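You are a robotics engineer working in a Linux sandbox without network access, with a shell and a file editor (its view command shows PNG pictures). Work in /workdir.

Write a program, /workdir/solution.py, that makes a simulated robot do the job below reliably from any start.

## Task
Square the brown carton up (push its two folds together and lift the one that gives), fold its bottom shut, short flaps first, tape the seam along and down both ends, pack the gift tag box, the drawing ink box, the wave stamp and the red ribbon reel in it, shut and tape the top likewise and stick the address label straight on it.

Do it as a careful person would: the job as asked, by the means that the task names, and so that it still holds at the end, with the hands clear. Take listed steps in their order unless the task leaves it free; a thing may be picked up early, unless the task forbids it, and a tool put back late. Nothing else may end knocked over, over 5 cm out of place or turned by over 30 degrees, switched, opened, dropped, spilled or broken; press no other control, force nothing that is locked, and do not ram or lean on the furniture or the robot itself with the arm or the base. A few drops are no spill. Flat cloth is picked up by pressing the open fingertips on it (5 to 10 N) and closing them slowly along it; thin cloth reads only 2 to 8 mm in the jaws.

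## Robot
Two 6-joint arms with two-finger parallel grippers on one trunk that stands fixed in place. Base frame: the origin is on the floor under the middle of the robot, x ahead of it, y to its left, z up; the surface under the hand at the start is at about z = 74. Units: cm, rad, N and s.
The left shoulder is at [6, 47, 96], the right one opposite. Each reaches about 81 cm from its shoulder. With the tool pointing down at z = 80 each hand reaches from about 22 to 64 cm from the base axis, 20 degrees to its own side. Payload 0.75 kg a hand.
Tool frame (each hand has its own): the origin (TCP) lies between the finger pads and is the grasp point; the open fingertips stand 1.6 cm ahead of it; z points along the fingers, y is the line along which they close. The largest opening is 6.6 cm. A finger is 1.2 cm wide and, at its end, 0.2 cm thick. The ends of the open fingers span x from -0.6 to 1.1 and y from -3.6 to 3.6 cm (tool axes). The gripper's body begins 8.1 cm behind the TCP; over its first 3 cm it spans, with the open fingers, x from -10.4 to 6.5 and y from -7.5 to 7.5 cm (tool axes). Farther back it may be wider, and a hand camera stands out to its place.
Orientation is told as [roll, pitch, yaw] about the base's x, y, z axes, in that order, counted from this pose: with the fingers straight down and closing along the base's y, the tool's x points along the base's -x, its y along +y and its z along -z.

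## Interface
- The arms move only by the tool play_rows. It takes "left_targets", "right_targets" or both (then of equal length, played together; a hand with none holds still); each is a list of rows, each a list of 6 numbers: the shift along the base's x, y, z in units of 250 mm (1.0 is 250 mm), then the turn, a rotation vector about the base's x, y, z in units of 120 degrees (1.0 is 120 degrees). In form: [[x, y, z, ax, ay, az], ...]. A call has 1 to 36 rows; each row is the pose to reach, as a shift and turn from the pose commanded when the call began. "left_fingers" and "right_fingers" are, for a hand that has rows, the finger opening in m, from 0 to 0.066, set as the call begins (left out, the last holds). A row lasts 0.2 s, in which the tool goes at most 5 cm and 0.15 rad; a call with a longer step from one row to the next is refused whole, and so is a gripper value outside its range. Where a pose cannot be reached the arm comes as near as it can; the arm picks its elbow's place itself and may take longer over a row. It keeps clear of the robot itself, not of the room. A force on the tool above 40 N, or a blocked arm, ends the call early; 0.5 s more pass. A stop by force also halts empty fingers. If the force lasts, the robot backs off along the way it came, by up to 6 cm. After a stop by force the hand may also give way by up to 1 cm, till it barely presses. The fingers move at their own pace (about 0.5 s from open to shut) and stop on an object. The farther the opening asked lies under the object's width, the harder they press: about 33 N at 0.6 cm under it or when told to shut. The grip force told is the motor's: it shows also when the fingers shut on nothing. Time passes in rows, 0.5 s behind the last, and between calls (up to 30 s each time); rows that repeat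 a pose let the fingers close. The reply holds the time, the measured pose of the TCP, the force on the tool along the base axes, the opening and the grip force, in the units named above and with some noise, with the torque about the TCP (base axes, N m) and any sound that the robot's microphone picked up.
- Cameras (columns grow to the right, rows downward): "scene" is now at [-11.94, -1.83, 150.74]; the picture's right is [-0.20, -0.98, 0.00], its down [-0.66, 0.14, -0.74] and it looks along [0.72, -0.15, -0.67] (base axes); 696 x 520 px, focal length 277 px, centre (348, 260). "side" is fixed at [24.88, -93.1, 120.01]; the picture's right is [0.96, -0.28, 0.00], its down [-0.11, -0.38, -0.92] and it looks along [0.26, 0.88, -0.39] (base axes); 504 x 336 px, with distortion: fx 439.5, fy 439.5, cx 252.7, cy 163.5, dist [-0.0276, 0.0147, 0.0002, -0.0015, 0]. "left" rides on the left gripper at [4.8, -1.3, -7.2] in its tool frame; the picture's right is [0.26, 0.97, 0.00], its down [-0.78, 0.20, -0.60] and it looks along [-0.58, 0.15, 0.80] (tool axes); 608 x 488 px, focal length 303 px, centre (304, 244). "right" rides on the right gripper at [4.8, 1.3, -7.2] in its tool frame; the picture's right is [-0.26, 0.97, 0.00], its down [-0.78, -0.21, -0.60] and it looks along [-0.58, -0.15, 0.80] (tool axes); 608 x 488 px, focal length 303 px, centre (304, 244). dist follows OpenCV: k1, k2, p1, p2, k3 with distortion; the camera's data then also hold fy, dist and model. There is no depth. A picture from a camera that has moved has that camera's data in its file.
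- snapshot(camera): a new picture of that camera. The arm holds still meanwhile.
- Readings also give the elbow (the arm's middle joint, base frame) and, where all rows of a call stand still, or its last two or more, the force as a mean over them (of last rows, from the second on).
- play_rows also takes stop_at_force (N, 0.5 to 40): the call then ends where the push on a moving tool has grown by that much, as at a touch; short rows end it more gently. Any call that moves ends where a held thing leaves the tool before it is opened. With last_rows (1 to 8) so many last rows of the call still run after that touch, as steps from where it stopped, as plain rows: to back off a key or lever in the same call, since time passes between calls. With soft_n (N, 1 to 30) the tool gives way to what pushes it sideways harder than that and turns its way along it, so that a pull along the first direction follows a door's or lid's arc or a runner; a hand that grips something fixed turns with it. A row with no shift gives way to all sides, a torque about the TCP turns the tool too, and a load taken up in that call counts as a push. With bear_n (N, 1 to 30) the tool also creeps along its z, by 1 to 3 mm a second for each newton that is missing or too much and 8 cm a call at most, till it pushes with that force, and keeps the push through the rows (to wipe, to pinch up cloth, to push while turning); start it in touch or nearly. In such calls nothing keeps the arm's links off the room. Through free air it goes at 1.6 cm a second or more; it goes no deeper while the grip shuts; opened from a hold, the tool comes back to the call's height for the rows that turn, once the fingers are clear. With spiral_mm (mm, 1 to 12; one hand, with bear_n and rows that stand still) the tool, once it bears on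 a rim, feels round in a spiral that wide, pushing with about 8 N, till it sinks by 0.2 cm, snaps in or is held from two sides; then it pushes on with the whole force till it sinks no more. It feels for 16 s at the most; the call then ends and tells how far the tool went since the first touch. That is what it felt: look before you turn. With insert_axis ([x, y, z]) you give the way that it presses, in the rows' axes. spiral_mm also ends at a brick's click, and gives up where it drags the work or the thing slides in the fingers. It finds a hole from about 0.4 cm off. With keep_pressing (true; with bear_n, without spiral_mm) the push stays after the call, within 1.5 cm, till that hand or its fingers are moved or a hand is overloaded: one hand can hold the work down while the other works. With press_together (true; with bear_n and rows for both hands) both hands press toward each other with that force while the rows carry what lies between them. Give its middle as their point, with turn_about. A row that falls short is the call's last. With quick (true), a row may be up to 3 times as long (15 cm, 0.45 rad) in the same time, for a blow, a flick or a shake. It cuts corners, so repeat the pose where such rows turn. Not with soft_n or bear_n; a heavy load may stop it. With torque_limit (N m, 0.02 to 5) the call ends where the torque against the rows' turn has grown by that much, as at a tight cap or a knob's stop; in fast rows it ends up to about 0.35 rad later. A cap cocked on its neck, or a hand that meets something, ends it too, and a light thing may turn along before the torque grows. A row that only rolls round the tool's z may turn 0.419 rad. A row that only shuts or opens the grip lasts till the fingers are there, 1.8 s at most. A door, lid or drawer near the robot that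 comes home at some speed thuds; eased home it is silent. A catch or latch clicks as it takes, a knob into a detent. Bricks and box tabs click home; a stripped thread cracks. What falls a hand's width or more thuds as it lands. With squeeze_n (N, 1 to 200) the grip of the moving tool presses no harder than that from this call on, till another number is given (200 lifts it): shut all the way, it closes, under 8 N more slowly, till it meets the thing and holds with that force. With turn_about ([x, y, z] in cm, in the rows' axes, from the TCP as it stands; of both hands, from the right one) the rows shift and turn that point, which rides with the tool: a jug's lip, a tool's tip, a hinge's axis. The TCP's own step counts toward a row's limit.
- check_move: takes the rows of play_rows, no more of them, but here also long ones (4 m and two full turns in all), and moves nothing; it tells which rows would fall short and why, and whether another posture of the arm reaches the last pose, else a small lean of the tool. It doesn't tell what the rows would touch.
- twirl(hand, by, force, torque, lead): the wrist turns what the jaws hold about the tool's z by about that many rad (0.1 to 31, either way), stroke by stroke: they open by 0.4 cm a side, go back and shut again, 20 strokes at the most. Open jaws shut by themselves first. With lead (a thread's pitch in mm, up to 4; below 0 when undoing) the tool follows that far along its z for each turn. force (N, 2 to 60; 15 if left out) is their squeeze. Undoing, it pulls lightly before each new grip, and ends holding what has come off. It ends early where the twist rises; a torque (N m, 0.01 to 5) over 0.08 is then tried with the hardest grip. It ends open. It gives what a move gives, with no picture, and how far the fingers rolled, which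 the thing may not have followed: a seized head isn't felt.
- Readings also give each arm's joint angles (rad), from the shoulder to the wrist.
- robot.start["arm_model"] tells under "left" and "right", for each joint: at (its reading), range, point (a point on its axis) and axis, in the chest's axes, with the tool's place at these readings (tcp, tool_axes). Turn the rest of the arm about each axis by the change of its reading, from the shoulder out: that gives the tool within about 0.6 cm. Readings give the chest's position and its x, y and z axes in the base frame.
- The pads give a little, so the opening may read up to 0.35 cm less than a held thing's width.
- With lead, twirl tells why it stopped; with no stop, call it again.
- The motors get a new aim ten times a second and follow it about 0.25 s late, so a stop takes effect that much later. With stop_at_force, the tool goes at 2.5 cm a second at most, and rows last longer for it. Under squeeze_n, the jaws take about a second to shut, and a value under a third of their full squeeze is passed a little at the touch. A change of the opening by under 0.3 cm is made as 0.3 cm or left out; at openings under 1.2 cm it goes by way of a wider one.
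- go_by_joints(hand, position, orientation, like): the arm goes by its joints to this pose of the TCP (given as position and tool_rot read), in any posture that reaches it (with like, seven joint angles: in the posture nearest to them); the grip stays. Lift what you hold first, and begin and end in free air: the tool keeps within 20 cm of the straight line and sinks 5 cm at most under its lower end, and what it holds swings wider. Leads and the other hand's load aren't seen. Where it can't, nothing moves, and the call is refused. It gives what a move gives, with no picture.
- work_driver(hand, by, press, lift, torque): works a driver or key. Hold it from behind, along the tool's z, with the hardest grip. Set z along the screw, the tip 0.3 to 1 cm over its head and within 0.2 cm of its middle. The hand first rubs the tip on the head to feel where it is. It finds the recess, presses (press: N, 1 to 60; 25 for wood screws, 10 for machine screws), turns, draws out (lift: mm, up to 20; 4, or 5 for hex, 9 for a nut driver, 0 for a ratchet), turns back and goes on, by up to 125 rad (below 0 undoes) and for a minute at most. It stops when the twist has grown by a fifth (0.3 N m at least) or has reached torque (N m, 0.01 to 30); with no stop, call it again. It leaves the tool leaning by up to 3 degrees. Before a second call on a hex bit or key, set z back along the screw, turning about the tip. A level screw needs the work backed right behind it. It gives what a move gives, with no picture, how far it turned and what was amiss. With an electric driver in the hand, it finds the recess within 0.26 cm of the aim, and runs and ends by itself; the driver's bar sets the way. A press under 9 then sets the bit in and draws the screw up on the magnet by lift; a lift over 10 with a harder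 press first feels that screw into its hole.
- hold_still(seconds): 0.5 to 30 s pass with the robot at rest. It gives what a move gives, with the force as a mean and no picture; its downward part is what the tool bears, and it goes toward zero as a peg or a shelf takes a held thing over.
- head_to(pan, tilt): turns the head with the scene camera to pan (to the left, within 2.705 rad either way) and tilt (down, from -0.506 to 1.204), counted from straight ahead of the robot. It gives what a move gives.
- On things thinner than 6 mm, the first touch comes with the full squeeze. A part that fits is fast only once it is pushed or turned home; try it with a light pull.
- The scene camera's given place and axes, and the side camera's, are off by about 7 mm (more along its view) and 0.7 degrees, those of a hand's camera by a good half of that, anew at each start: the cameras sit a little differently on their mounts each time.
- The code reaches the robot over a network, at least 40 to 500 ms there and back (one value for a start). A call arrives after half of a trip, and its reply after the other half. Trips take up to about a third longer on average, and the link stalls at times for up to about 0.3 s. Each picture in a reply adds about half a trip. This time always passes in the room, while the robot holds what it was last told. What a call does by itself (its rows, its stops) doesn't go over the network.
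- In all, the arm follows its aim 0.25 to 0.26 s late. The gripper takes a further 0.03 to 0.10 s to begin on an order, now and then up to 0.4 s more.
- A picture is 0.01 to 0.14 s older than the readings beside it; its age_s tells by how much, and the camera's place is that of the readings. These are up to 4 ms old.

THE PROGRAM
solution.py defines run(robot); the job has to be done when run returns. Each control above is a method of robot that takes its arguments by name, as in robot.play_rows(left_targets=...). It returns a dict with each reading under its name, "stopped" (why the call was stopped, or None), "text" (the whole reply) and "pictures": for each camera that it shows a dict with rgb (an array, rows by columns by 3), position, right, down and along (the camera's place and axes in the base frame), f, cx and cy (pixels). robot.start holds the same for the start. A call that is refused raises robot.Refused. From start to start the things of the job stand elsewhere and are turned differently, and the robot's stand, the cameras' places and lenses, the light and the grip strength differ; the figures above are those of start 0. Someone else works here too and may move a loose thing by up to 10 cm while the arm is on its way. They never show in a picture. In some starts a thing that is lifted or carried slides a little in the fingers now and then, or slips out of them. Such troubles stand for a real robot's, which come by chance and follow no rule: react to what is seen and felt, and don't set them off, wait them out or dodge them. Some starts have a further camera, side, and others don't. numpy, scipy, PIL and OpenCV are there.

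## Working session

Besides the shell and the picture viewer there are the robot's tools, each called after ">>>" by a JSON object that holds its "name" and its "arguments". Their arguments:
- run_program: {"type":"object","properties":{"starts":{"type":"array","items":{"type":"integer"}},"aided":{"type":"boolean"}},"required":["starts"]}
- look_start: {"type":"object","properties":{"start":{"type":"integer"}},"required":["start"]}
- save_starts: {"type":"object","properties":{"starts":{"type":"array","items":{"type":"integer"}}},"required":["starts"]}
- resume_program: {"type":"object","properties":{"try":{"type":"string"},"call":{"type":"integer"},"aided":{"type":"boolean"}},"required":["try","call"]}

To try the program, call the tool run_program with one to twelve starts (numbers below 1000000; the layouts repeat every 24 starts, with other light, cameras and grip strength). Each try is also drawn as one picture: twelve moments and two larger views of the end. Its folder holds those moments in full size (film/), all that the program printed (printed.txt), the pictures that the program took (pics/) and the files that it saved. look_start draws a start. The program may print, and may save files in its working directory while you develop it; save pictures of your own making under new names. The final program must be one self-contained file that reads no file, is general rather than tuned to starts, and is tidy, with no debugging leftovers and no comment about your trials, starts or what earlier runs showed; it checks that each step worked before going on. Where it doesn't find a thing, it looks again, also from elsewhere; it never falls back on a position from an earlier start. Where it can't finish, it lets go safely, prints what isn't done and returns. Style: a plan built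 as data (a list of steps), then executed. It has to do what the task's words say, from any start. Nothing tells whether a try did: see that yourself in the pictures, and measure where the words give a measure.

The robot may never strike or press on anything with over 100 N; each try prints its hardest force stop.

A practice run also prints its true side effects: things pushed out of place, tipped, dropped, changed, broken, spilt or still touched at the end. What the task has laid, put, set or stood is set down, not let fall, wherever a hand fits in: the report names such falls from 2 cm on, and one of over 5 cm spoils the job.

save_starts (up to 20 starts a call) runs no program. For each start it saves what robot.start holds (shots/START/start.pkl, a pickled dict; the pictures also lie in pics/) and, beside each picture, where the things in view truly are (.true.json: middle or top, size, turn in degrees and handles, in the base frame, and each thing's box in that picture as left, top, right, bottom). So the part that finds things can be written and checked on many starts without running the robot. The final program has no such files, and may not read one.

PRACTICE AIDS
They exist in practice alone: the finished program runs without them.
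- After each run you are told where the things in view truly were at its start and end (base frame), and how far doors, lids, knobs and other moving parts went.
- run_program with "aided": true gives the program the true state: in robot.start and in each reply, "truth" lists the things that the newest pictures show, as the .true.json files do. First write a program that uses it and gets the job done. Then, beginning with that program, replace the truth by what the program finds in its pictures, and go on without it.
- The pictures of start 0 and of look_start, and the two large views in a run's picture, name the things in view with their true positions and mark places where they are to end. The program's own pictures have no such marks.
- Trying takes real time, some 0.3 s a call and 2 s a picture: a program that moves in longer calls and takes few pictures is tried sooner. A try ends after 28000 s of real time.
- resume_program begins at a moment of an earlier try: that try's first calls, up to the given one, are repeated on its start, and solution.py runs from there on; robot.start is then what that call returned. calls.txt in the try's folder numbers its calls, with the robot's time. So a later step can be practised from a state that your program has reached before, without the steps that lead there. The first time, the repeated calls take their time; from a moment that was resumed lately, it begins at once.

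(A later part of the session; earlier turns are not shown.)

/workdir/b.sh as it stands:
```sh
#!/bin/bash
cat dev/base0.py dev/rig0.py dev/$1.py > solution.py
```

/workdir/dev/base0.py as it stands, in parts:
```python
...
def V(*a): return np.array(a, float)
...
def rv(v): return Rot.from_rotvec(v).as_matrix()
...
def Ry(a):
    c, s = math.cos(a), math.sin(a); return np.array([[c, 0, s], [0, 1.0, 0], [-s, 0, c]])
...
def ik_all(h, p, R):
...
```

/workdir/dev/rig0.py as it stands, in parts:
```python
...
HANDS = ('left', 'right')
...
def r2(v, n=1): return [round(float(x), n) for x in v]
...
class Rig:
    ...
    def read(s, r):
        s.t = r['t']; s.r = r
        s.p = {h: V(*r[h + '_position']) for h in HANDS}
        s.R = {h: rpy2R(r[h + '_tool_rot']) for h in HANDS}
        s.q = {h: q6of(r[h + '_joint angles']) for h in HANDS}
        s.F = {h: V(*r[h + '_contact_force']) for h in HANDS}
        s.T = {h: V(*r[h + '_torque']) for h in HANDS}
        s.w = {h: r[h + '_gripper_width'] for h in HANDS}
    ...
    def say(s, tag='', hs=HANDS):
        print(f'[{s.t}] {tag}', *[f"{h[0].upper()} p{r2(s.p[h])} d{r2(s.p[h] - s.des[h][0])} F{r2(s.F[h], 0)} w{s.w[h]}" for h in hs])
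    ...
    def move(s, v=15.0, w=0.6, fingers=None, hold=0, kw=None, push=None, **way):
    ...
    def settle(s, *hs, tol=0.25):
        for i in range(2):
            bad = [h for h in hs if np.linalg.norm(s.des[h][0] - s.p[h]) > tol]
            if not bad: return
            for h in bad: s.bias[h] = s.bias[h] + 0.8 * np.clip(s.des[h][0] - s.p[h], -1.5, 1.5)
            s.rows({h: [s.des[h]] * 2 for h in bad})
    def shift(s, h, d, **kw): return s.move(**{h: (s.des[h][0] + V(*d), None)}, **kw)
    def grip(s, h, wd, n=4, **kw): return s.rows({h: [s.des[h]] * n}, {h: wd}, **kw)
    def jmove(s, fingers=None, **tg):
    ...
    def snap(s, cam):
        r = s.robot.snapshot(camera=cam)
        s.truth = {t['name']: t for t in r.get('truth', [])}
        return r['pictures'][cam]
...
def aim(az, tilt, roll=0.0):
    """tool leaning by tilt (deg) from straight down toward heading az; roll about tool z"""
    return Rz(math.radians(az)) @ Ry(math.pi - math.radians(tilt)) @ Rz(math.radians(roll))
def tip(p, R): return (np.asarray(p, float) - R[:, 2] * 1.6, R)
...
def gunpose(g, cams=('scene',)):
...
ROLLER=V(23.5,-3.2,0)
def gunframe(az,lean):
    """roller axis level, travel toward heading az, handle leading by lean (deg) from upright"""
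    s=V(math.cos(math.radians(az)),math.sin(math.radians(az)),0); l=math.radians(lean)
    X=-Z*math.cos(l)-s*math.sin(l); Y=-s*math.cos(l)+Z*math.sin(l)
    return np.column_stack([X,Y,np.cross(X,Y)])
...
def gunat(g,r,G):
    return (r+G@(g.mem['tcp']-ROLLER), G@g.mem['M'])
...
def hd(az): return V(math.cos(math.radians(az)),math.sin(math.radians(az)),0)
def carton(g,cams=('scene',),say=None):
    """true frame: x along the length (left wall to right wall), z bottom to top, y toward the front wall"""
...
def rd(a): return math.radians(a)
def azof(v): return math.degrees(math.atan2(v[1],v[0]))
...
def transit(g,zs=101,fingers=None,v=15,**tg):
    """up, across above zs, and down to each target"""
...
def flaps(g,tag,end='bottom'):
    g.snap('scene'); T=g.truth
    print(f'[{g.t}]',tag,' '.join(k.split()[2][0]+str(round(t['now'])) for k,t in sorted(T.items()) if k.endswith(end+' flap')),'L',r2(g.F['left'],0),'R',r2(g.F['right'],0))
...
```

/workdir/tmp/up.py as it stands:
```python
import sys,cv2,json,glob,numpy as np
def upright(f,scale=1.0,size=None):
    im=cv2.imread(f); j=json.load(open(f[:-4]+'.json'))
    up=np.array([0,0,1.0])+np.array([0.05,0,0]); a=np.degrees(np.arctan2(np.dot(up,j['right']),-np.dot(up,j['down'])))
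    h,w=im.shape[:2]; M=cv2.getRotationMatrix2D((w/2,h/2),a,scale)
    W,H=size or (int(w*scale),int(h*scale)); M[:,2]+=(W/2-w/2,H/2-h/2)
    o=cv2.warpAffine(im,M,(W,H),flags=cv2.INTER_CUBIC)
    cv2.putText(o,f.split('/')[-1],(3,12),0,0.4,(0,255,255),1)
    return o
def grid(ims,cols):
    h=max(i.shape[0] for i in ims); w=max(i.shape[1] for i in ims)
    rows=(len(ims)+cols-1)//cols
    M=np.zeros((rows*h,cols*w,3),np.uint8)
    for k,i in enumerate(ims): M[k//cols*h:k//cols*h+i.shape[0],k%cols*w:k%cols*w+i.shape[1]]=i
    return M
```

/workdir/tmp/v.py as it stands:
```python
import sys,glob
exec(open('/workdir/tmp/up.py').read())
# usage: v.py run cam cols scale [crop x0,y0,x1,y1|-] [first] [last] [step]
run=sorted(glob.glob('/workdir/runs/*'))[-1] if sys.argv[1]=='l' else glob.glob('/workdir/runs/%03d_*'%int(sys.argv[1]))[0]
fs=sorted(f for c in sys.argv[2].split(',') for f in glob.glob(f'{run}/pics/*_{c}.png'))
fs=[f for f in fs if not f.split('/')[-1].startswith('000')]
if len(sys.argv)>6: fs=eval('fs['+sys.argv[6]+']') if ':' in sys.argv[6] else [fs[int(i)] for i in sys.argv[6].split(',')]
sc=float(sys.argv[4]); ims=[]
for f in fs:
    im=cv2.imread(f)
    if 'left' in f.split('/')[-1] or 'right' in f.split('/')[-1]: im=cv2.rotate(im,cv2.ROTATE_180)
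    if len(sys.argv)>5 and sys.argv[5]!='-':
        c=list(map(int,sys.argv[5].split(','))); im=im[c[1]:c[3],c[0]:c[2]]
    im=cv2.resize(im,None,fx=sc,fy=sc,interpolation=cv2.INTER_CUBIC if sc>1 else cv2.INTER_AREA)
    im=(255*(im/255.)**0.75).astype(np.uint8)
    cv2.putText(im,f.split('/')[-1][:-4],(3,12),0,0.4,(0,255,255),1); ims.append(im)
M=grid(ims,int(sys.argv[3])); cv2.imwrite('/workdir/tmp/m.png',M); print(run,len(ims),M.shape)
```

>>> {"name": "resume_program", "arguments": {"try": "044_start3", "call": 240, "aided": true}}

```text
start 3: the program ran to its end; ended at 336 s after 43 calls; force stops 0; side effects: carton back bottom is still touched; carton front bottom is still touched; tape gun is still touched; picture: runs/050_start3/film.png
truly, at the start (base frame, cm): brown carton middle [44.0, -13.2, 74.2], turned -66.0 degrees; gift tag box middle [34.9, 10.6, 75.5], turned -77.0 degrees; brown carton inside top [39.9, -15.0, 81.3], turned -66.0 degrees; drawing ink box middle [36.0, 21.9, 76.7], turned 27.0 degrees; wave stamp middle [53.1, 9.3, 75.3], turned -143.0 degrees; red ribbon reel middle [55.3, 19.8, 75.2], turned -104.0 degrees; address label middle [64.1, 14.3, 81.5], turned -85.0 degrees; brown carton left bottom flap middle [35.2, -13.8, 74.8], turned to 0.0 degrees (shut 90.0, open 0.0); brown carton left wall middle [42.8, -10.5, 74.8], turned to 2.0 degrees (shut 90.0, open 0.0); brown carton front bottom flap middle [36.1, -16.7, 74.2], turned to 0.0 degrees (shut 90.0, open 0.0); brown carton left top flap middle [50.3, -7.1, 74.8], turned to 0.0 degrees (shut 90.0, open 0.0); brown carton front top flap middle [51.9, -9.7, 74.2], turned to 0.0 degrees (shut 90.0, open 0.0); brown carton back bottom flap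 middle [41.7, -29.5, 75.1], turned to 0.0 degrees (shut 90.0, open 0.0); brown carton back wall middle [49.6, -26.0, 75.1], turned to 178.0 degrees (shut 90.0, open 0.0); brown carton back top flap middle [57.5, -22.6, 75.1], turned to 0.0 degrees (shut 90.0, open 0.0); blue tape gun middle [54.5, -46.7, 76.9], turned 22.0 degrees
truly, at the end (base frame, cm): brown carton middle [40.0, -14.9, 86.1], turned -29.0 degrees; gift tag box middle [34.9, 10.6, 75.5], turned -77.0 degrees; brown carton inside top [43.5, -8.6, 90.6], turned -29.0 degrees; drawing ink box middle [36.0, 21.9, 76.7], turned 27.0 degrees; wave stamp middle [53.1, 9.3, 75.3], turned -143.0 degrees; red ribbon reel middle [55.3, 19.8, 75.2], turned -104.0 degrees; address label middle [64.1, 14.3, 81.5], turned -85.0 degrees; brown carton left bottom flap middle [38.0, -5.7, 90.8], turned to 90.0 degrees (shut 90.0, open 0.0); brown carton front bottom flap middle [41.8, -11.8, 91.2], turned to 90.3 degrees (shut 90.0, open 0.0); blue tape gun middle [65.6, -21.6, 101.2], turned 144.0 degrees; brown carton back bottom flap middle [45.9, -5.8, 91.2], turned to 90.3 degrees (shut 90.0, open 0.0); brown carton left wall middle [34.9, -3.8, 86.1], turned to 87.2 degrees (shut 90.0, open 0.0); brown carton back wall middle [47.6, -2.7, 86.1], turned to 92.8 degrees (shut 90.0, open 0.0); brown carton left top flap middle [34.9, -3.8, 77.9], turned to 0.0 degrees (shut 90.0, open 0.0); brown carton front top flap middle [40.1, -14.8, 77.5], turned to 1.9 degrees (shut 90.0, open 0.0); brown carton back top flap middle [47.6, -2.6, 77.5], turned to -0.5 degrees (shut 90.0, open 0.0)
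truly, parts that move: brown carton left bottom flap turns from 90 (shut) to 0 (open) degrees: 0 at the start, 0 to 90 on the way, 90 at the end; brown carton left wall turns from 90 (shut) to 0 (open) degrees: 2 at the start, 2 to 87.2 on the way, 87.2 at the end; brown carton front bottom flap turns from 90 (shut) to 0 (open) degrees: 0 at the start, 0 to 90.3 on the way, 90.3 at the end; brown carton left top flap turns from 90 (shut) to 0 (open) degrees: 0 at the start, 0 to 0 on the way, 0 at the end; brown carton front top flap turns from 90 (shut) to 0 (open) degrees: 0 at the start, 0 to 2 on the way, 1.9 at the end; brown carton back bottom flap turns from 90 (shut) to 0 (open) degrees: 0 at the start, 0 to 90.3 on the way, 90.3 at the end; brown carton back wall turns from 90 (shut) to 0 (open) degrees: 178 at the start, 92.8 to 178 on the way, 92.8 at the end; brown carton back top flap turns from 90 (shut) to 0 (open) degrees: 0 at the start, -0.5 to 0 on the way, -0.5 at the end
resumed from /workdir/runs/044_start3/states.pkl 301.7
[301.7] start c [43.8, -8.8, 86.1] ex [0.87, -0.49, -0.0] ez [-0.0, 0.0, -1.0] th 87 {bb: 90, fb: 90, lb: 90, lt: 0, rb: 90} res 0.05
306.6 before rol [-3.1, 1.0, -4.9] lean 0 F [-1.0, 0.0, -2.0]
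307.5 before rol [-3.1, 0.0, -5.8] lean 0 F [-7.0, 7.0, -3.0]
310.1 touch 0 4 rol [-1.4, 0.2, -5.4] lean 1 F [-6.0, 5.0, -5.0]
312.0 up rol [-1.3, 0.2, -1.9] lean 1 F [-4.0, 2.0, -7.0]
[312.0]  c [43.8, -8.8, 86.1] ex [0.87, -0.49, -0.0] ez [-0.0, 0.0, -1.0] th 87 {bb: 90, fb: 90, lb: 90, lt: 0, rb: 90} res 0.05
313.7 off rol [-4.4, -0.1, -0.8] lean 1 F [5.0, -5.0, -6.0]
317.0 touch 0 9 rol [-1.3, 0.4, -5.5] lean 3 F [-9.0, 5.0, -3.0]
  ! {'heard': 'rip'}
318.9 up rol [-1.2, 0.0, -2.1] lean 3 F [-5.0, 1.0, -8.0]
[318.9]  c [43.8, -8.8, 86.1] ex [0.87, -0.49, 0.0] ez [0.0, -0.0, -1.0] th 87 {bb: 90, bt: 0, fb: 90, ft: 2, lb: 90, lt: 0} res 0.05
320.7 off rol [-4.7, -0.2, -0.9] lean 1 F [5.0, -5.0, -6.0]
  ! {'heard': 'snap'}
324.5 touch -12 6 rol [-1.1, -0.0, -5.7] lean -10 F [-5.0, 2.0, -7.0]
326.3 up rol [-1.2, 0.3, -2.2] lean -10 F [-4.0, 1.0, -7.0]
[326.3]  c [43.8, -8.8, 86.1] ex [0.87, -0.49, 0.0] ez [0.0, -0.0, -1.0] th 87 {bb: 90, bt: 0, fb: 90, ft: 2, lb: 90, lt: 0} res 0.05
328.1 off rol [-4.7, 0.2, -1.1] lean -11 F [7.0, -6.0, -6.0]
331.9 touch -24 6 rol [-1.2, 0.1, -6.0] lean -23 F [-9.0, 4.0, -4.0]
333.8 up rol [-1.1, 0.4, -2.5] lean -23 F [-5.0, 2.0, -7.0]
[333.8]  c [43.8, -8.8, 86.1] ex [0.87, -0.49, 0.0] ez [0.0, -0.0, -1.0] th 87 {bb: 90, bt: 0, fb: 90, ft: 2, lb: 90, lt: 0} res 0.05
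335.5 off rol [-4.9, 0.4, -1.2] lean -23 F [9.0, -6.0, -6.0]
```

```bash
cd /workdir && python3 tmp/v.py l right 2 1 
```

```text
/workdir/runs/050_start3 4 (976, 1216, 3)
```

View /workdir/tmp/m.png

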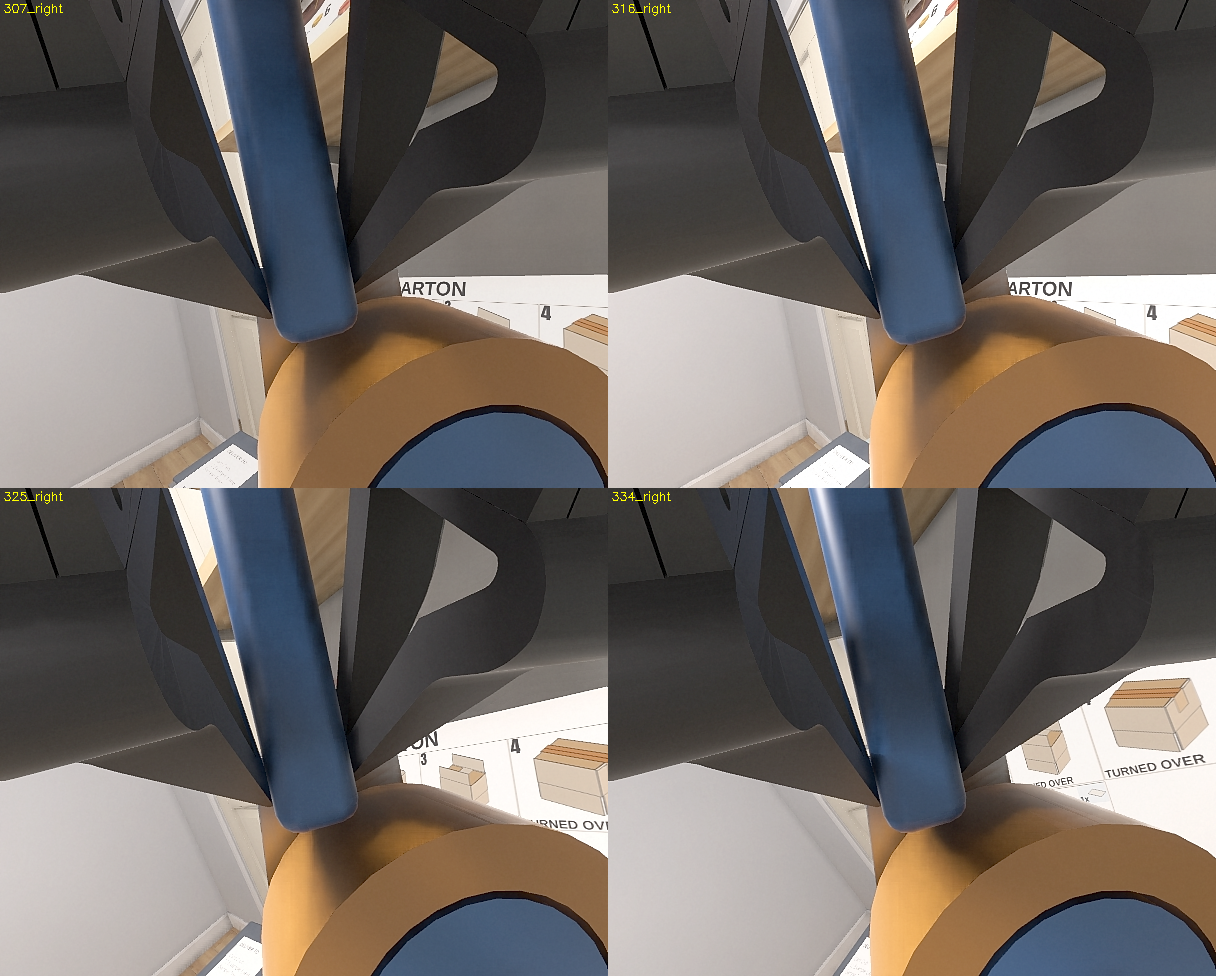

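```bash
cd /workdir && ls runs/050_start3/film; python3 -c "
import cv2
im=cv2.imread('runs/050_start3/film.png'); print(im.shape)
h=im.shape[0]; cv2.imwrite('tmp/m.png',im[int(h*.55):])"
```

```text
00_302s.png
01_307s.png
02_310s.png
03_312s.png
04_314s.png
05_319s.png
06_321s.png
07_326s.png
08_328s.png
09_332s.png
10_334s.png
11_336s.png
(1000, 1280, 3)
```

View /workdir/tmp/m.png

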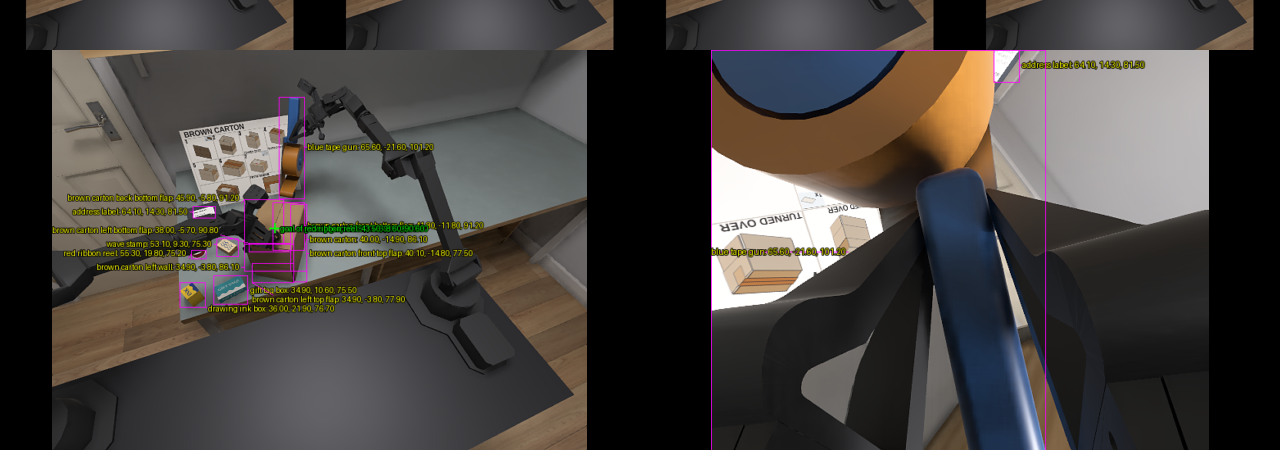

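```bash
cd /workdir && cat > dev/e1.py <<'E'
def run(robot):
    g=Rig(robot)
    c,K,th=carton(g,say='start')
    s=-K[:,0]; az=azof(s); d=-K[:,1]; far=c-s*10.35+Z*5.25; near=far+s*20.7
    off=np.zeros(3); W=Z*4.4
    def go(r,lean,f=None,**k): g.move(right=gunat(g,r+off,gunframe(az,lean)),push=None if f is None else {'right':W+f},**k)
    def st(tag,o=far,k=.8):
        H,G=gunpose(g,('scene','side')); r=H+G@ROLLER-o; print(g.t,tag,'rol',r2([r@s,r@d,r[2]]),'lean',round(math.degrees(math.atan2(-G[:,0]@s,-G[2,0]))),'F',r2([g.F['right']@s,g.F['right']@d,g.F['right'][2]],0)); off[:]-=d*(r@d)*k; return r
    go(far-s*3-Z*5,0,v=8); g.settle('right'); r=st('before')
    go(far-s*1.2-Z*5,0,s*10,v=3,hold=3); st('touch')
    go(far-s*1.2-Z*2.5,5,v=3); st('up1')
    go(far-s*1.2+Z*.3,10,v=3); st('up2')
    go(far-s*.85+Z*1.2,15,s*6,v=3); st('corner'); go(far+Z*1.2,20,s*3-Z*6,v=3); st('corner2')
    go(far+Z*1.2+s*5,25,s*2-Z*7,v=3); st('top'); carton(g,say='')
    g.move(left=(g.des['left'][0]+Z*3,None),push={'left':0*Z},v=8); flaps(g,'left up')
    R=aim(azof(-d)+25,55); P=c+Z*5.25+d*5.6
    g.move(left=tip(P+Z*3,R),fingers={'left':0}); g.settle('left'); g.move(left=tip(P,R),push={'left':-Z*10},v=4)
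    go(far+Z*1.2+s*12,35,v=4); st('mid',near)
    go(near+Z*1.2-s*3,45,v=4); st('mid2',near)
    go(near+Z*1.2,48,v=4); st('edge',near)
    go(near+Z*.85+s*1.2,50,s*1-Z*4,v=3); st('c1',near); go(near+s*1.4-Z*.3,52,-Z*1,v=3); st('c2',near)
    go(near+s*1.2-Z*.5,55,-s*9,v=3); st('c3',near); g.snap('side')
    go(near+s*1.2-Z*2.5,58,v=3); st('down1',near); g.snap('side')
    go(near+s*1.2-Z*6,58,v=3); st('down2',near); carton(g,say=''); g.snap('side')
    for l in (48,42,36,30): go(near+s*1.2-Z*6,l,v=3,w=.3); st(f'lean {l}',near)
    go(near+s*6-Z*5,30,0*Z,v=5); g.shift('right',(0,0,12)); g.snap('side')
E
./b.sh e1
```

```text
(no output)
```

>>> {"name": "resume_program", "arguments": {"try": "044_start3", "call": 240, "aided": true}}

```text
start 3: the program ran to its end; ended at 349 s after 54 calls; force stops 0; side effects: carton back bottom is still touched; tape gun is still touched; picture: runs/051_start3/film.png
truly, at the start (base frame, cm): brown carton middle [44.0, -13.2, 74.2], turned -66.0 degrees; gift tag box middle [34.9, 10.6, 75.5], turned -77.0 degrees; brown carton inside top [39.9, -15.0, 81.3], turned -66.0 degrees; drawing ink box middle [36.0, 21.9, 76.7], turned 27.0 degrees; wave stamp middle [53.1, 9.3, 75.3], turned -143.0 degrees; red ribbon reel middle [55.3, 19.8, 75.2], turned -104.0 degrees; address label middle [64.1, 14.3, 81.5], turned -85.0 degrees; brown carton left bottom flap middle [35.2, -13.8, 74.8], turned to 0.0 degrees (shut 90.0, open 0.0); brown carton left wall middle [42.8, -10.5, 74.8], turned to 2.0 degrees (shut 90.0, open 0.0); brown carton front bottom flap middle [36.1, -16.7, 74.2], turned to 0.0 degrees (shut 90.0, open 0.0); brown carton left top flap middle [50.3, -7.1, 74.8], turned to 0.0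 degrees (shut 90.0, open 0.0); brown carton front top flap middle [51.9, -9.7, 74.2], turned to 0.0 degrees (shut 90.0, open 0.0); brown carton back bottom flap middle [41.7, -29.5, 75.1], turned to 0.0 degrees (shut 90.0, open 0.0); brown carton back wall middle [49.6, -26.0, 75.1], turned to 178.0 degrees (shut 90.0, open 0.0); brown carton back top flap middle [57.5, -22.6, 75.1], turned to 0.0 degrees (shut 90.0, open 0.0); blue tape gun middle [54.5, -46.7, 76.9], turned 22.0 degrees
truly, at the end (base frame, cm): brown carton middle [40.1, -14.7, 86.1], turned -29.0 degrees; gift tag box middle [34.9, 10.6, 75.5], turned -77.0 degrees; brown carton inside top [43.6, -8.5, 90.6], turned -29.0 degrees; drawing ink box middle [36.0, 21.9, 76.7], turned 27.0 degrees; wave stamp middle [53.1, 9.3, 75.3], turned -143.0 degrees; red ribbon reel middle [55.3, 19.8, 75.2], turned -104.0 degrees; address label middle [64.1, 14.3, 81.5], turned -85.0 degrees; brown carton back bottom flap middle [45.9, -5.6, 91.2], turned to 90.3 degrees (shut 90.0, open 0.0); brown carton back wall middle [47.7, -2.5, 86.1], turned to 92.7 degrees (shut 90.0, open 0.0); blue tape gun middle [26.7, 0.6, 112.9], turned -30.0 degrees; brown carton left bottom flap middle [38.1, -5.5, 90.8], turned to 90.0 degrees (shut 90.0, open 0.0); brown carton front bottom flap middle [41.9, -11.6, 91.2], turned to 90.3 degrees (shut 90.0, open 0.0); brown carton left wall middle [35.0, -3.7, 86.1], turned to 87.3 degrees (shut 90.0, open 0.0); brown carton back top flap middle [47.7, -2.6, 77.5], turned to 0.8 degrees (shut 90.0, open 0.0); brown carton left top flap middle [35.0, -3.7, 77.9], turned to 0.0 degrees (shut 90.0, open 0.0); brown carton front top flap middle [40.1, -14.7, 77.5], turned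 to 0.6 degrees (shut 90.0, open 0.0)
truly, parts that move: brown carton left bottom flap turns from 90 (shut) to 0 (open) degrees: 0 at the start, 0 to 90 on the way, 90 at the end; brown carton left wall turns from 90 (shut) to 0 (open) degrees: 2 at the start, 2 to 87.3 on the way, 87.3 at the end; brown carton front bottom flap turns from 90 (shut) to 0 (open) degrees: 0 at the start, 0 to 90.3 on the way, 90.3 at the end; brown carton left top flap turns from 90 (shut) to 0 (open) degrees: 0 at the start, 0 to 0 on the way, 0 at the end; brown carton front top flap turns from 90 (shut) to 0 (open) degrees: 0 at the start, 0 to 0.6 on the way, 0.6 at the end; brown carton back bottom flap turns from 90 (shut) to 0 (open) degrees: 0 at the start, 0 to 90.3 on the way, 90.3 at the end; brown carton back wall turns from 90 (shut) to 0 (open) degrees: 178 at the start, 92.7 to 178 on the way, 92.7 at the end; brown carton back top flap turns from 90 (shut) to 0 (open) degrees: 0 at the start, 0 to 1.1 on the way, 0.8 at the end
resumed from /workdir/runs/044_start3/states.pkl 301.7
[301.7] start c [43.8, -8.8, 86.1] ex [0.87, -0.49, -0.0] ez [-0.0, 0.0, -1.0] th 87 {bb: 90, fb: 90, lb: 90, lt: 0, rb: 90} res 0.05
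306.5 before rol [-3.2, 0.9, -5.0] lean 1 F [0.0, -1.0, -2.0]
308.6 touch rol [-1.3, 0.2, -6.0] lean 4 F [-10.0, 6.0, -3.0]
  ! {'heard': 'rip'}
310.5 up1 rol [-1.2, 0.5, -3.7] lean 9 F [-9.0, 6.0, -5.0]
  ! {'heard': 'rip'}
312.3 up2 rol [-1.1, 0.2, -0.3] lean 13 F [-8.0, 6.0, -3.0]
313.8 corner rol [-0.2, 0.4, 1.0] lean 17 F [-5.0, 6.0, -1.0]
315.5 corner2 rol [-1.3, -1.3, -0.2] lean 24 F [-6.0, 6.0, -2.0]
  ! {'heard': 'rip'}
318.5 top rol [3.6, -0.7, 1.2] lean 31 F [-2.0, 5.0, 1.0]
[318.5]  c [43.8, -8.8, 86.1] ex [0.87, -0.49, -0.0] ez [-0.0, 0.0, -1.0] th 87 {bb: 90, fb: 90, lb: 90, lt: 0, rb: 90} res 0.05
[319.9] left up b90 f90 l90 r90 L [2.0, -3.0, -2.0] R [4.0, 2.0, 1.0]
  ! {'heard': 'rip, rip'}
327.6 mid rol [-8.3, -0.0, 1.1] lean 37 F [1.0, 1.0, -1.0]
  ! {'heard': 'rip, rip'}
330.5 mid2 rol [-2.7, 0.1, 1.2] lean 48 F [-2.0, -4.0, -1.0]
332.1 edge rol [1.4, 0.1, 0.1] lean 48 F [-3.0, -5.0, -5.0]
333.6 c1 rol [2.1, 0.0, 0.4] lean 50 F [-2.0, -4.0, -3.0]
334.9 c2 rol [1.9, 0.5, 0.2] lean 53 F [0.0, 0.0, -2.0]
  ! {'heard': 'rip'}
335.9 c3 rol [1.2, 0.3, 0.1] lean 54 F [6.0, 2.0, 1.0]
  ! {'heard': 'rip'}
337.6 down1 rol [1.2, -0.2, -3.0] lean 54 F [4.0, 1.0, -2.0]
  ! {'heard': 'rip'}
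339.6 down2 rol [1.2, -0.3, -6.5] lean 54 F [5.0, -0.0, -1.0]
[339.6]  c [43.9, -8.6, 86.1] ex [0.87, -0.49, -0.0] ez [0.0, 0.0, -1.0] th 87 {bb: 90, bt: 1, fb: 90, lb: 90, rb: 90} res 0.04
341.6 lean 48 rol [1.3, -0.1, -7.1] lean 44 F [7.0, 5.0, -6.0]
343.0 lean 42 rol [1.3, -0.1, -6.4] lean 39 F [7.0, 6.0, -5.0]
344.5 lean 36 rol [1.8, -0.1, -6.0] lean 33 F [7.0, 5.0, -3.0]
345.9 lean 30 rol [2.4, 0.1, -5.8] lean 27 F [9.0, 4.0, -1.0]
  ! {'heard': 'snap'}
```

```bash
cd /workdir && python3 tmp/v.py l side 4 1.8 200,80,400,260 -4:
```

```text
/workdir/runs/051_start3 4 (324, 1440, 3)
```

View /workdir/tmp/m.png

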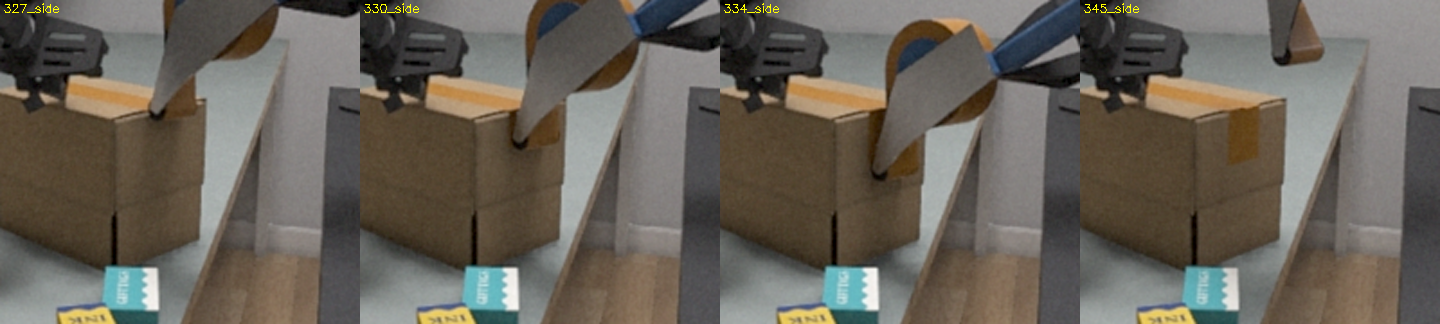

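```bash
cd /workdir && cat tmp/lay.py; cat tmp/up.py; ls shots/0 shots/0/pics; python3 - <<'E'
import json
t=json.load(open('/workdir/shots/0/pics/000_scene.true.json'))
for x in (t if isinstance(t,list) else t.values()):
    print(str(x)[:260])
E
```

```text
import json,glob,math,numpy as np,cv2
S=4
def P(p): return (int(330-p[1]*S*1.0-170),int(350-p[0]*S))
ims=[]
for k in range(24):
    T={}
    for f in glob.glob(f'shots/{k}/pics/*.true.json'):
        d=json.load(open(f)); d=d if isinstance(d,list) else d['things']
        T.update({t['name']:t for t in d})
    im=np.full((260,440,3),255,np.uint8)
    for x in range(20,90,10): cv2.line(im,P((x,40)),P((x,-70)),(225,225,225))
    for y in range(-70,41,10): cv2.line(im,P((20,y)),P((90,y)),(150,150,150) if y==0 else (225,225,225))
    def rect(c,l,w,yaw,col):
        a=math.radians(yaw); u=np.array([math.cos(a),math.sin(a)]); v=np.array([-u[1],u[0]]); c=np.array(c[:2])
        cv2.polylines(im,[np.array([P(c+u*l/2*i+v*w/2*j) for i,j in ((1,1),(1,-1),(-1,-1),(-1,1))])],True,col,2)
        return u,v
    for n,t in T.items():
        if n=='brown carton':
            a=math.radians(t['yaw']); u=np.array([math.cos(a),math.sin(a)]); rect(np.array(t['centre'][:2])+7*u,34,24.2,t['yaw'],(0,100,180))
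        elif 'carton' not in n and 'size' in t:
            rect(t['centre'],t['size'][0],t['size'][1],t['yaw'],{'gift':(160,160,0),'draw':(0,200,220),'wave':(90,90,90),'red':(0,0,255),'addr':(0,0,0),'blue':(255,0,0)}.get(n.split()[0][:4],(0,200,0)))
    for r,s in ((60,47),(60,-47)): cv2.circle(im,P((6,s)),r*S,(200,170,255))
    cv2.putText(im,str(k),(5,20),0,0.7,(0,0,0),2); ims.append(im)
cv2.imwrite('tmp/m.png',np.vstack([np.hstack(ims[i:i+4]) for i in range(0,24,4)]))
import sys,cv2,json,glob,numpy as np
def upright(f,scale=1.0,size=None):
    im=cv2.imread(f); j=json.load(open(f[:-4]+'.json'))
    up=np.array([0,0,1.0])+np.array([0.05,0,0]); a=np.degrees(np.arctan2(np.dot(up,j['right']),-np.dot(up,j['down'])))
    h,w=im.shape[:2]; M=cv2.getRotationMatrix2D((w/2,h/2),a,scale)
    W,H=size or (int(w*scale),int(h*scale)); M[:,2]+=(W/2-w/2,H/2-h/2)
    o=cv2.warpAffine(im,M,(W,H),flags=cv2.INTER_CUBIC)
    cv2.putText(o,f.split('/')[-1],(3,12),0,0.4,(0,255,255),1)
    return o
def grid(ims,cols):
    h=max(i.shape[0] for i in ims); w=max(i.shape[1] for i in ims)
    rows=(len(ims)+cols-1)//cols
    M=np.zeros((rows*h,cols*w,3),np.uint8)
    for k,i in enumerate(ims): M[k//cols*h:k//cols*h+i.shape[0],k%cols*w:k%cols*w+i.shape[1]]=i
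    return M
shots/0:
pics
start.pkl

shots/0/pics:
000_left.json
000_left.png
000_left.true.json
000_right.json
000_right.png
000_right.true.json
000_scene.json
000_scene.png
000_scene.true.json
000_side.json
000_side.png
000_side.true.json
0.0
[{'name': 'gift tag box', 'centre': [37.2, 4.9, 75.5], 'size': [9.0, 5.2, 3.0], 'yaw': -83.0, 'tilt': 0, 'foot_top_z': [74.0, 77.0], 'box': [278, 325, 311, 352]}, {'name': 'brown carton inside', 'top': [41.5, -15.5, 81.3], 'size': [18.8, 12.8], 'yaw': -102.0},
```

```bash
cd /workdir && cat > tmp/ortho.py <<'E'
import json,glob,math,numpy as np,cv2
S=3
ims=[]
X,Y=np.meshgrid(np.arange(85,20,-1/S),np.arange(35,-70,-1/S),indexing='ij')
for k in range(24):
    j=json.load(open(f'shots/{k}/pics/000_scene.json')); im=cv2.imread(f'shots/{k}/pics/000_scene.png')
    P=np.stack([X,Y,74+0*X],-1)-j['position']; z=P@j['along']
    u=(P@j['right'])/z*j['f']+j['cx']; v=(P@j['down'])/z*j['f']+j['cy']
    o=cv2.remap(im,u.astype(np.float32),v.astype(np.float32),cv2.INTER_LINEAR)
    o=(255*(o/255.)**.7).astype(np.uint8)
    for x in (30,40,50,60,70):
        for y in range(-60,31,10): cv2.circle(o,(int((35-y)*S),int((85-x)*S)),1,(0,0,255) if y==0 else (0,255,255),-1)
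    cv2.putText(o,str(k),(280,20),0,0.6,(255,255,255),2); ims.append(o)
cv2.imwrite('tmp/m.png',np.vstack([np.hstack(ims[i:i+4]) for i in range(0,24,4)]))
E
python3 tmp/ortho.py
```

```text
(no output)
```

View /workdir/tmp/m.png

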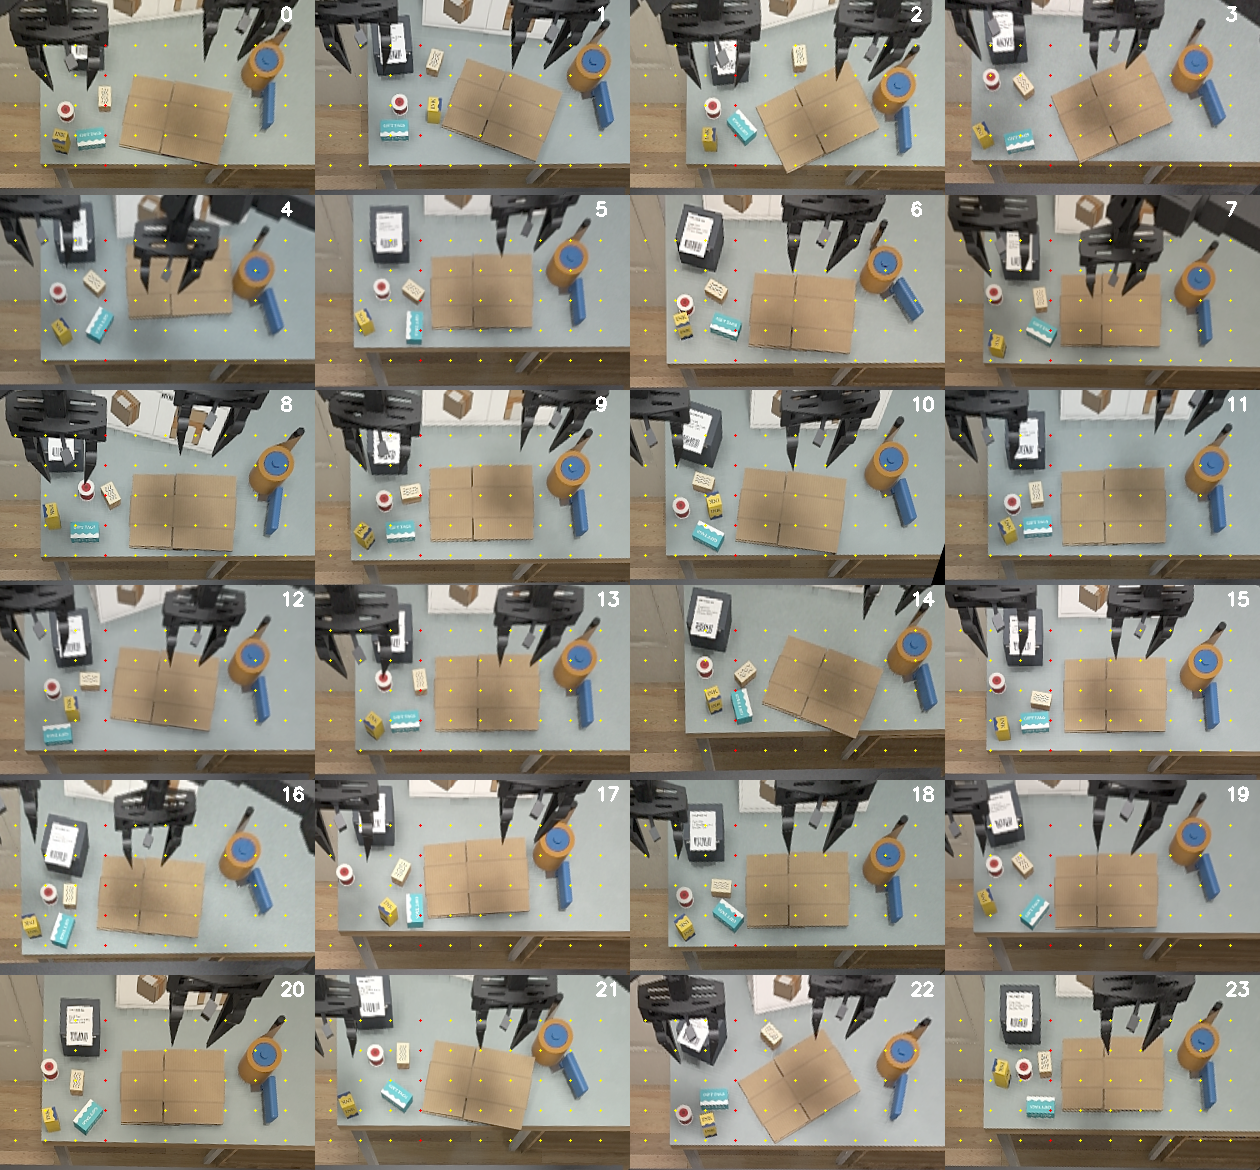

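```bash
cd /workdir && tail -1 runs/051_start3/calls.txt; cat >> dev/rig0.py <<'E'
def flip(g,c,K,to,az1,sgn=-1,up=2.0,f=4,zt=91):
    az0=azof(-K[:,1]); half=7.35
    def poses(x,az,a,o=0,lh=0):
        u=hd(az); P=x+rv(u*rd(sgn*a))@(-Z*up); roll=180+sgn*a
        R=aim(az,90,roll)@Ry(rd(12*math.cos(rd(a))*-1))
        return dict(right=tip(P-u*(half+o),R),left=tip(P+u*(half+o),aim(az+180+lh,78,0)))
    def go(L,**k): g.move(**{h:[p[h] for p in L] for h in HANDS},**k)
    def sq(az,k=1): return {'right':hd(az)*f*k,'left':-hd(az)*f*k}
    p=poses(c+Z*5,az0,0,5,25); print(p['right'][1][:,2])
    transit(g,zs=93,**p,fingers={'left':0,'right':6.5})
    go([poses(c,az0,0,3,25)],v=8); g.settle(*HANDS); go([poses(c,az0,0,0,25)],v=4); carton(g,say='touch')
    go([poses(c,az0,0,0,25)],push=sq(az0),hold=3); carton(g,say='squeezed')
    e=V(*to,c[2])
    for i in (1,2,3):
        az=az0+(az1-az0)*i/3; go([poses(c+(e-c)*i/3,az,0,0,25-25*i/3)],push=sq(az),v=6)
    carton(g,say='yawed'); g.say()
    top=V(*to,zt); go([poses(top,az1,0)],v=6); carton(g,say='lifted')
    for k in range(3):
        go([poses(top,az1,a+60*k) for a in (15,30,45,60)]); carton(g,say='turn'); g.snap('side')
    go([poses(V(*to,82),az1,180)],v=8); carton(g,say='over'); go([poses(V(*to,79.1),az1,180)],v=4); carton(g,say='down'); g.say(); g.snap('side')
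    go([poses(V(*to,79.3),az1,180,1)],push=sq(az1,0),hold=2); go([poses(V(*to,82),az1,180,4),poses(V(*to,92),az1,180,5)],v=8)
E
cat > tmp/t3.py <<'E'
exec(open('/workdir/dev/base0.py').read()); exec(open('/workdir/dev/rig0.py').read())
for sgn in (-1,1):
  for az in (61,85):
    q=None; print(sgn,az)
    for a in range(0,181,30):
        u=hd(az); R=aim(az,90,180+sgn*a)@Ry(rd(-12*math.cos(rd(a)))); p,R=tip(V(44,-14,90)-u*7.35,R)
        S=ik_all('right',p,R); print(a,r2(R[:,2],2),*[s[3:] for s in S])
E
python3 tmp/t3.py
```

```text
294 349.0 s snapshot
-1 61
0 [0.47, 0.86, -0.21] [2.31 1.11 0.27] [-0.83 -1.11 -2.88]
30 [0.56, 0.82, -0.16] [ 2.5   1.18 -0.36] [-0.64 -1.18  2.78]
60 [0.56, 0.83, -0.05] [ 2.53  1.36 -0.94] [-0.62 -1.36  2.2 ]
90 [0.48, 0.87, 0.0] [ 2.38  1.44 -1.44] [-0.76 -1.44  1.7 ]
120 [0.4, 0.91, -0.05] [ 2.22  1.36 -1.88] [-0.92 -1.36  1.26]
150 [0.4, 0.9, -0.16] [ 2.18  1.21 -2.33] [-0.96 -1.21  0.81]
180 [0.47, 0.86, -0.21] [ 2.31  1.11 -2.88] [-0.83 -1.11  0.27]
-1 85
0 [0.09, 0.97, -0.21] [1.64 1.28 0.59] [-1.51 -1.28 -2.55]
30 [0.18, 0.97, -0.16] [ 1.78  1.28 -0.03] [-1.37 -1.28  3.11]
60 [0.18, 0.98, -0.05] [ 1.83  1.39 -0.62] [-1.31 -1.39  2.52]
90 [0.09, 1.0, 0.0] [ 1.75  1.48 -1.12] [-1.39 -1.48  2.02]
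120 [-0.0, 1.0, -0.05] [ 1.64  1.47 -1.56] [-1.51 -1.47  1.59]
150 [-0.0, 0.99, -0.16] [ 1.57  1.38 -2.01] [-1.57 -1.38  1.13]
180 [0.09, 0.97, -0.21] [ 1.64  1.28 -2.55] [-1.51 -1.28  0.59]
1 61
0 [0.47, 0.86, -0.21] [2.31 1.11 0.27] [-0.83 -1.11 -2.88]
30 [0.4, 0.9, -0.16] [2.18 1.21 0.81] [-0.96 -1.21 -2.33]
60 [0.4, 0.91, -0.05] [2.22 1.36 1.26] [-0.92 -1.36 -1.88]
90 [0.48, 0.87, 0.0] [2.38 1.44 1.7 ] [-0.76 -1.44 -1.44]
120 [0.56, 0.83, -0.05] [2.53 1.36 2.2 ] [-0.62 -1.36 -0.94]
150 [0.56, 0.82, -0.16] [2.5  1.18 2.78] [-0.64 -1.18 -0.36]
180 [0.47, 0.86, -0.21] [ 2.31  1.11 -2.88] [-0.83 -1.11  0.27]
1 85
0 [0.09, 0.97, -0.21] [1.64 1.28 0.59] [-1.51 -1.28 -2.55]
30 [-0.0, 0.99, -0.16] [1.57 1.38 1.13] [-1.57 -1.38 -2.01]
60 [-0.0, 1.0, -0.05] [1.64 1.47 1.59] [-1.51 -1.47 -1.56]
90 [0.09, 1.0, 0.0] [1.75 1.48 2.02] [-1.39 -1.48 -1.12]
120 [0.18, 0.98, -0.05] [1.83 1.39 2.52] [-1.31 -1.39 -0.62]
150 [0.18, 0.97, -0.16] [1.78 1.28 3.11] [-1.37 -1.28 -0.03]
180 [0.09, 0.97, -0.21] [ 1.64  1.28 -2.55] [-1.51 -1.28  0.59]
```

```bash
cd /workdir && cat > dev/e1.py <<'E'
def run(robot):
    g=Rig(robot)
    c,K,th=carton(g,say='start')
    s=-K[:,0]; az=azof(s)
    g.move(left=(g.des['left'][0]+V(0,6,8),None),push={'left':0*Z},v=8)
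    p,R=g.mem['gunhome']
    g.move(right=gunat(g,V(40,-36,96),gunframe(az,20)))
    g.jmove(right=(p+Z*15,R))
    g.move(right=(p+Z*3,R)); g.move(right=(p+Z*.8,R),v=3,push={'right':0*Z}); g.grip('right',5); g.mem['gun']=False
    g.move(right=[(p-R[:,2]*4,R),(p-R[:,2]*7+Z*8,R)])
    flip(g,c,K,(44,-15),85)
    carton(g,say='end'); g.snap('side')
E
./b.sh e1
```

```text
(no output)
```

>>> {"name": "resume_program", "arguments": {"try": "051_start3", "call": 294, "aided": true}}

```text
start 3: the program crashed; ended at 376 s after 13 calls; force stops 0; side effects: none; picture: runs/052_start3/film.png
truly, at the start (base frame, cm): brown carton middle [44.0, -13.2, 74.2], turned -66.0 degrees; gift tag box middle [34.9, 10.6, 75.5], turned -77.0 degrees; brown carton inside top [39.9, -15.0, 81.3], turned -66.0 degrees; drawing ink box middle [36.0, 21.9, 76.7], turned 27.0 degrees; wave stamp middle [53.1, 9.3, 75.3], turned -143.0 degrees; red ribbon reel middle [55.3, 19.8, 75.2], turned -104.0 degrees; address label middle [64.1, 14.3, 81.5], turned -85.0 degrees; brown carton left bottom flap middle [35.2, -13.8, 74.8], turned to 0.0 degrees (shut 90.0, open 0.0); brown carton left wall middle [42.8, -10.5, 74.8], turned to 2.0 degrees (shut 90.0, open 0.0); brown carton front bottom flap middle [36.1, -16.7, 74.2], turned to 0.0 degrees (shut 90.0, open 0.0); brown carton left top flap middle [50.3, -7.1, 74.8], turned to 0.0 degrees (shut 90.0, open 0.0); brown carton front top flap middle [51.9, -9.7, 74.2], turned to 0.0 degrees (shut 90.0, open 0.0); brown carton back bottom flap middle [41.7, -29.5, 75.1], turned to 0.0 degrees (shut 90.0, open 0.0); brown carton back wall middle [49.6, -26.0, 75.1], turned to 178.0 degrees (shut 90.0, open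 0.0); brown carton back top flap middle [57.5, -22.6, 75.1], turned to 0.0 degrees (shut 90.0, open 0.0); blue tape gun middle [54.5, -46.7, 76.9], turned 22.0 degrees
truly, at the end (base frame, cm): brown carton middle [40.1, -14.8, 86.1], turned -29.0 degrees; gift tag box middle [34.9, 10.6, 75.5], turned -77.0 degrees; brown carton inside top [43.6, -8.5, 90.6], turned -29.0 degrees; drawing ink box middle [36.0, 21.9, 76.7], turned 27.0 degrees; wave stamp middle [53.1, 9.3, 75.3], turned -143.0 degrees; red ribbon reel middle [55.3, 19.8, 75.2], turned -104.0 degrees; address label middle [64.1, 14.3, 81.5], turned -85.0 degrees; brown carton back wall middle [47.7, -2.5, 86.1], turned to 92.7 degrees (shut 90.0, open 0.0); brown carton back bottom flap middle [45.9, -5.6, 91.2], turned to 90.3 degrees (shut 90.0, open 0.0); brown carton front bottom flap middle [41.9, -11.6, 91.2], turned to 90.3 degrees (shut 90.0, open 0.0); brown carton back top flap middle [47.7, -2.6, 77.5], turned to 0.8 degrees (shut 90.0, open 0.0); brown carton front top flap middle [40.1, -14.7, 77.5], turned to 0.6 degrees (shut 90.0, open 0.0); brown carton left bottom flap middle [38.0, -5.6, 90.8], turned to 90.0 degrees (shut 90.0, open 0.0); brown carton left wall middle [35.0, -3.7, 86.1], turned to 87.3 degrees (shut 90.0, open 0.0); brown carton right wall middle [52.8, -13.6, 86.1], turned to 87.3 degrees (shut 90.0, open 0.0); brown carton left top flap middle [35.0, -3.7, 77.9], turned to 0.0 degrees (shut 90.0, open 0.0)
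truly, parts that move: brown carton left bottom flap turns from 90 (shut) to 0 (open) degrees: 0 at the start, 0 to 90 on the way, 90 at the end; brown carton left wall turns from 90 (shut) to 0 (open) degrees: 2 at the start, 2 to 87.3 on the way, 87.3 at the end; brown carton front bottom flap turns from 90 (shut) to 0 (open) degrees: 0 at the start, 0 to 90.3 on the way, 90.3 at the end; brown carton left top flap turns from 90 (shut) to 0 (open) degrees: 0 at the start, 0 to 0 on the way, 0 at the end; brown carton front top flap turns from 90 (shut) to 0 (open) degrees: 0 at the start, 0 to 0.6 on the way, 0.6 at the end; brown carton back bottom flap turns from 90 (shut) to 0 (open) degrees: 0 at the start, 0 to 90.3 on the way, 90.3 at the end; brown carton back wall turns from 90 (shut) to 0 (open) degrees: 178 at the start, 92.7 to 178 on the way, 92.7 at the end; brown carton back top flap turns from 90 (shut) to 0 (open) degrees: 0 at the start, 0 to 1.1 on the way, 0.8 at the end
resumed from /workdir/runs/051_start3/states.pkl 349.0
[349.0] start c [43.9, -8.6, 86.1] ex [0.87, -0.49, 0.0] ez [0.0, 0.0, -1.0] th 87 {bb: 90, bt: 1, fb: 90, lb: 90, rb: 90} res 0.04
[ 0.48  0.85 -0.21]
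Traceback (most recent call last):
  File "solution.py", line 446, in run
    flip(g,c,K,(44,-15),85)
    ~~~~^^^^^^^^^^^^^^^^^^^
  File "solution.py", line 425, in flip
    go([poses(c,az0,0,3,25)],v=8); g.settle(*HANDS); go([poses(c,az0,0,0,25)],v=4); carton(g,say='touch')
    ~~^^^^^^^^^^^^^^^^^^^^^^^^^^^
  File "solution.py", line 421, in go
    def go(L,**k): g.move(**{h:[p[h] for p in L] for h in HANDS},**k)
                   ~~~~~~^^^^^^^^^^^^^^^^^^^^^^^^^^^^^^^^^^^^^^^^^^^^
  File "solution.py", line 180, in move
    return s.rows(P, fingers, push, **(kw or {}))
           ~~~~~~^^^^^^^^^^^^^^^^^^^^^^^^^^^^^^^^
  File "solution.py", line 133, in rows
    C = {h: s.aim_for(h, L + [L[-1]] * (n - len(L)), s.push[h], V(*(push or {}).get(h, s.push[h]))) for h, L in P.items()}
            ~~~~~~~~~^^^^^^^^^^^^^^^^^^^^^^^^^^^^^^^^^^^^^^^^^^^^^^^^^^^^^^^^^^^^^^^^^^^^^^^^^^^^^^
  File "solution.py", line 124, in aim_for
    if q is None or margin(q) < 0 and margin(q) < margin(q0) - 1e-6: raise RuntimeError(f'unreachable {h} {r2(p)} {q}')
                                                                     ^^^^^^^^^^^^^^^^^^^^^^^^^^^^^^^^^^^^^^^^^^^^^^^^^^
RuntimeError: unreachable right [38.1, -19.0, 84.5] [ 0.45  0.56  2.45 -0.64 -1.25 -3.06]
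```

```bash
cd /workdir && python3 tmp/v.py l side 5 1 120,40,400,290
```

```text
/workdir/runs/052_start3 1 (250, 1400, 3)
```

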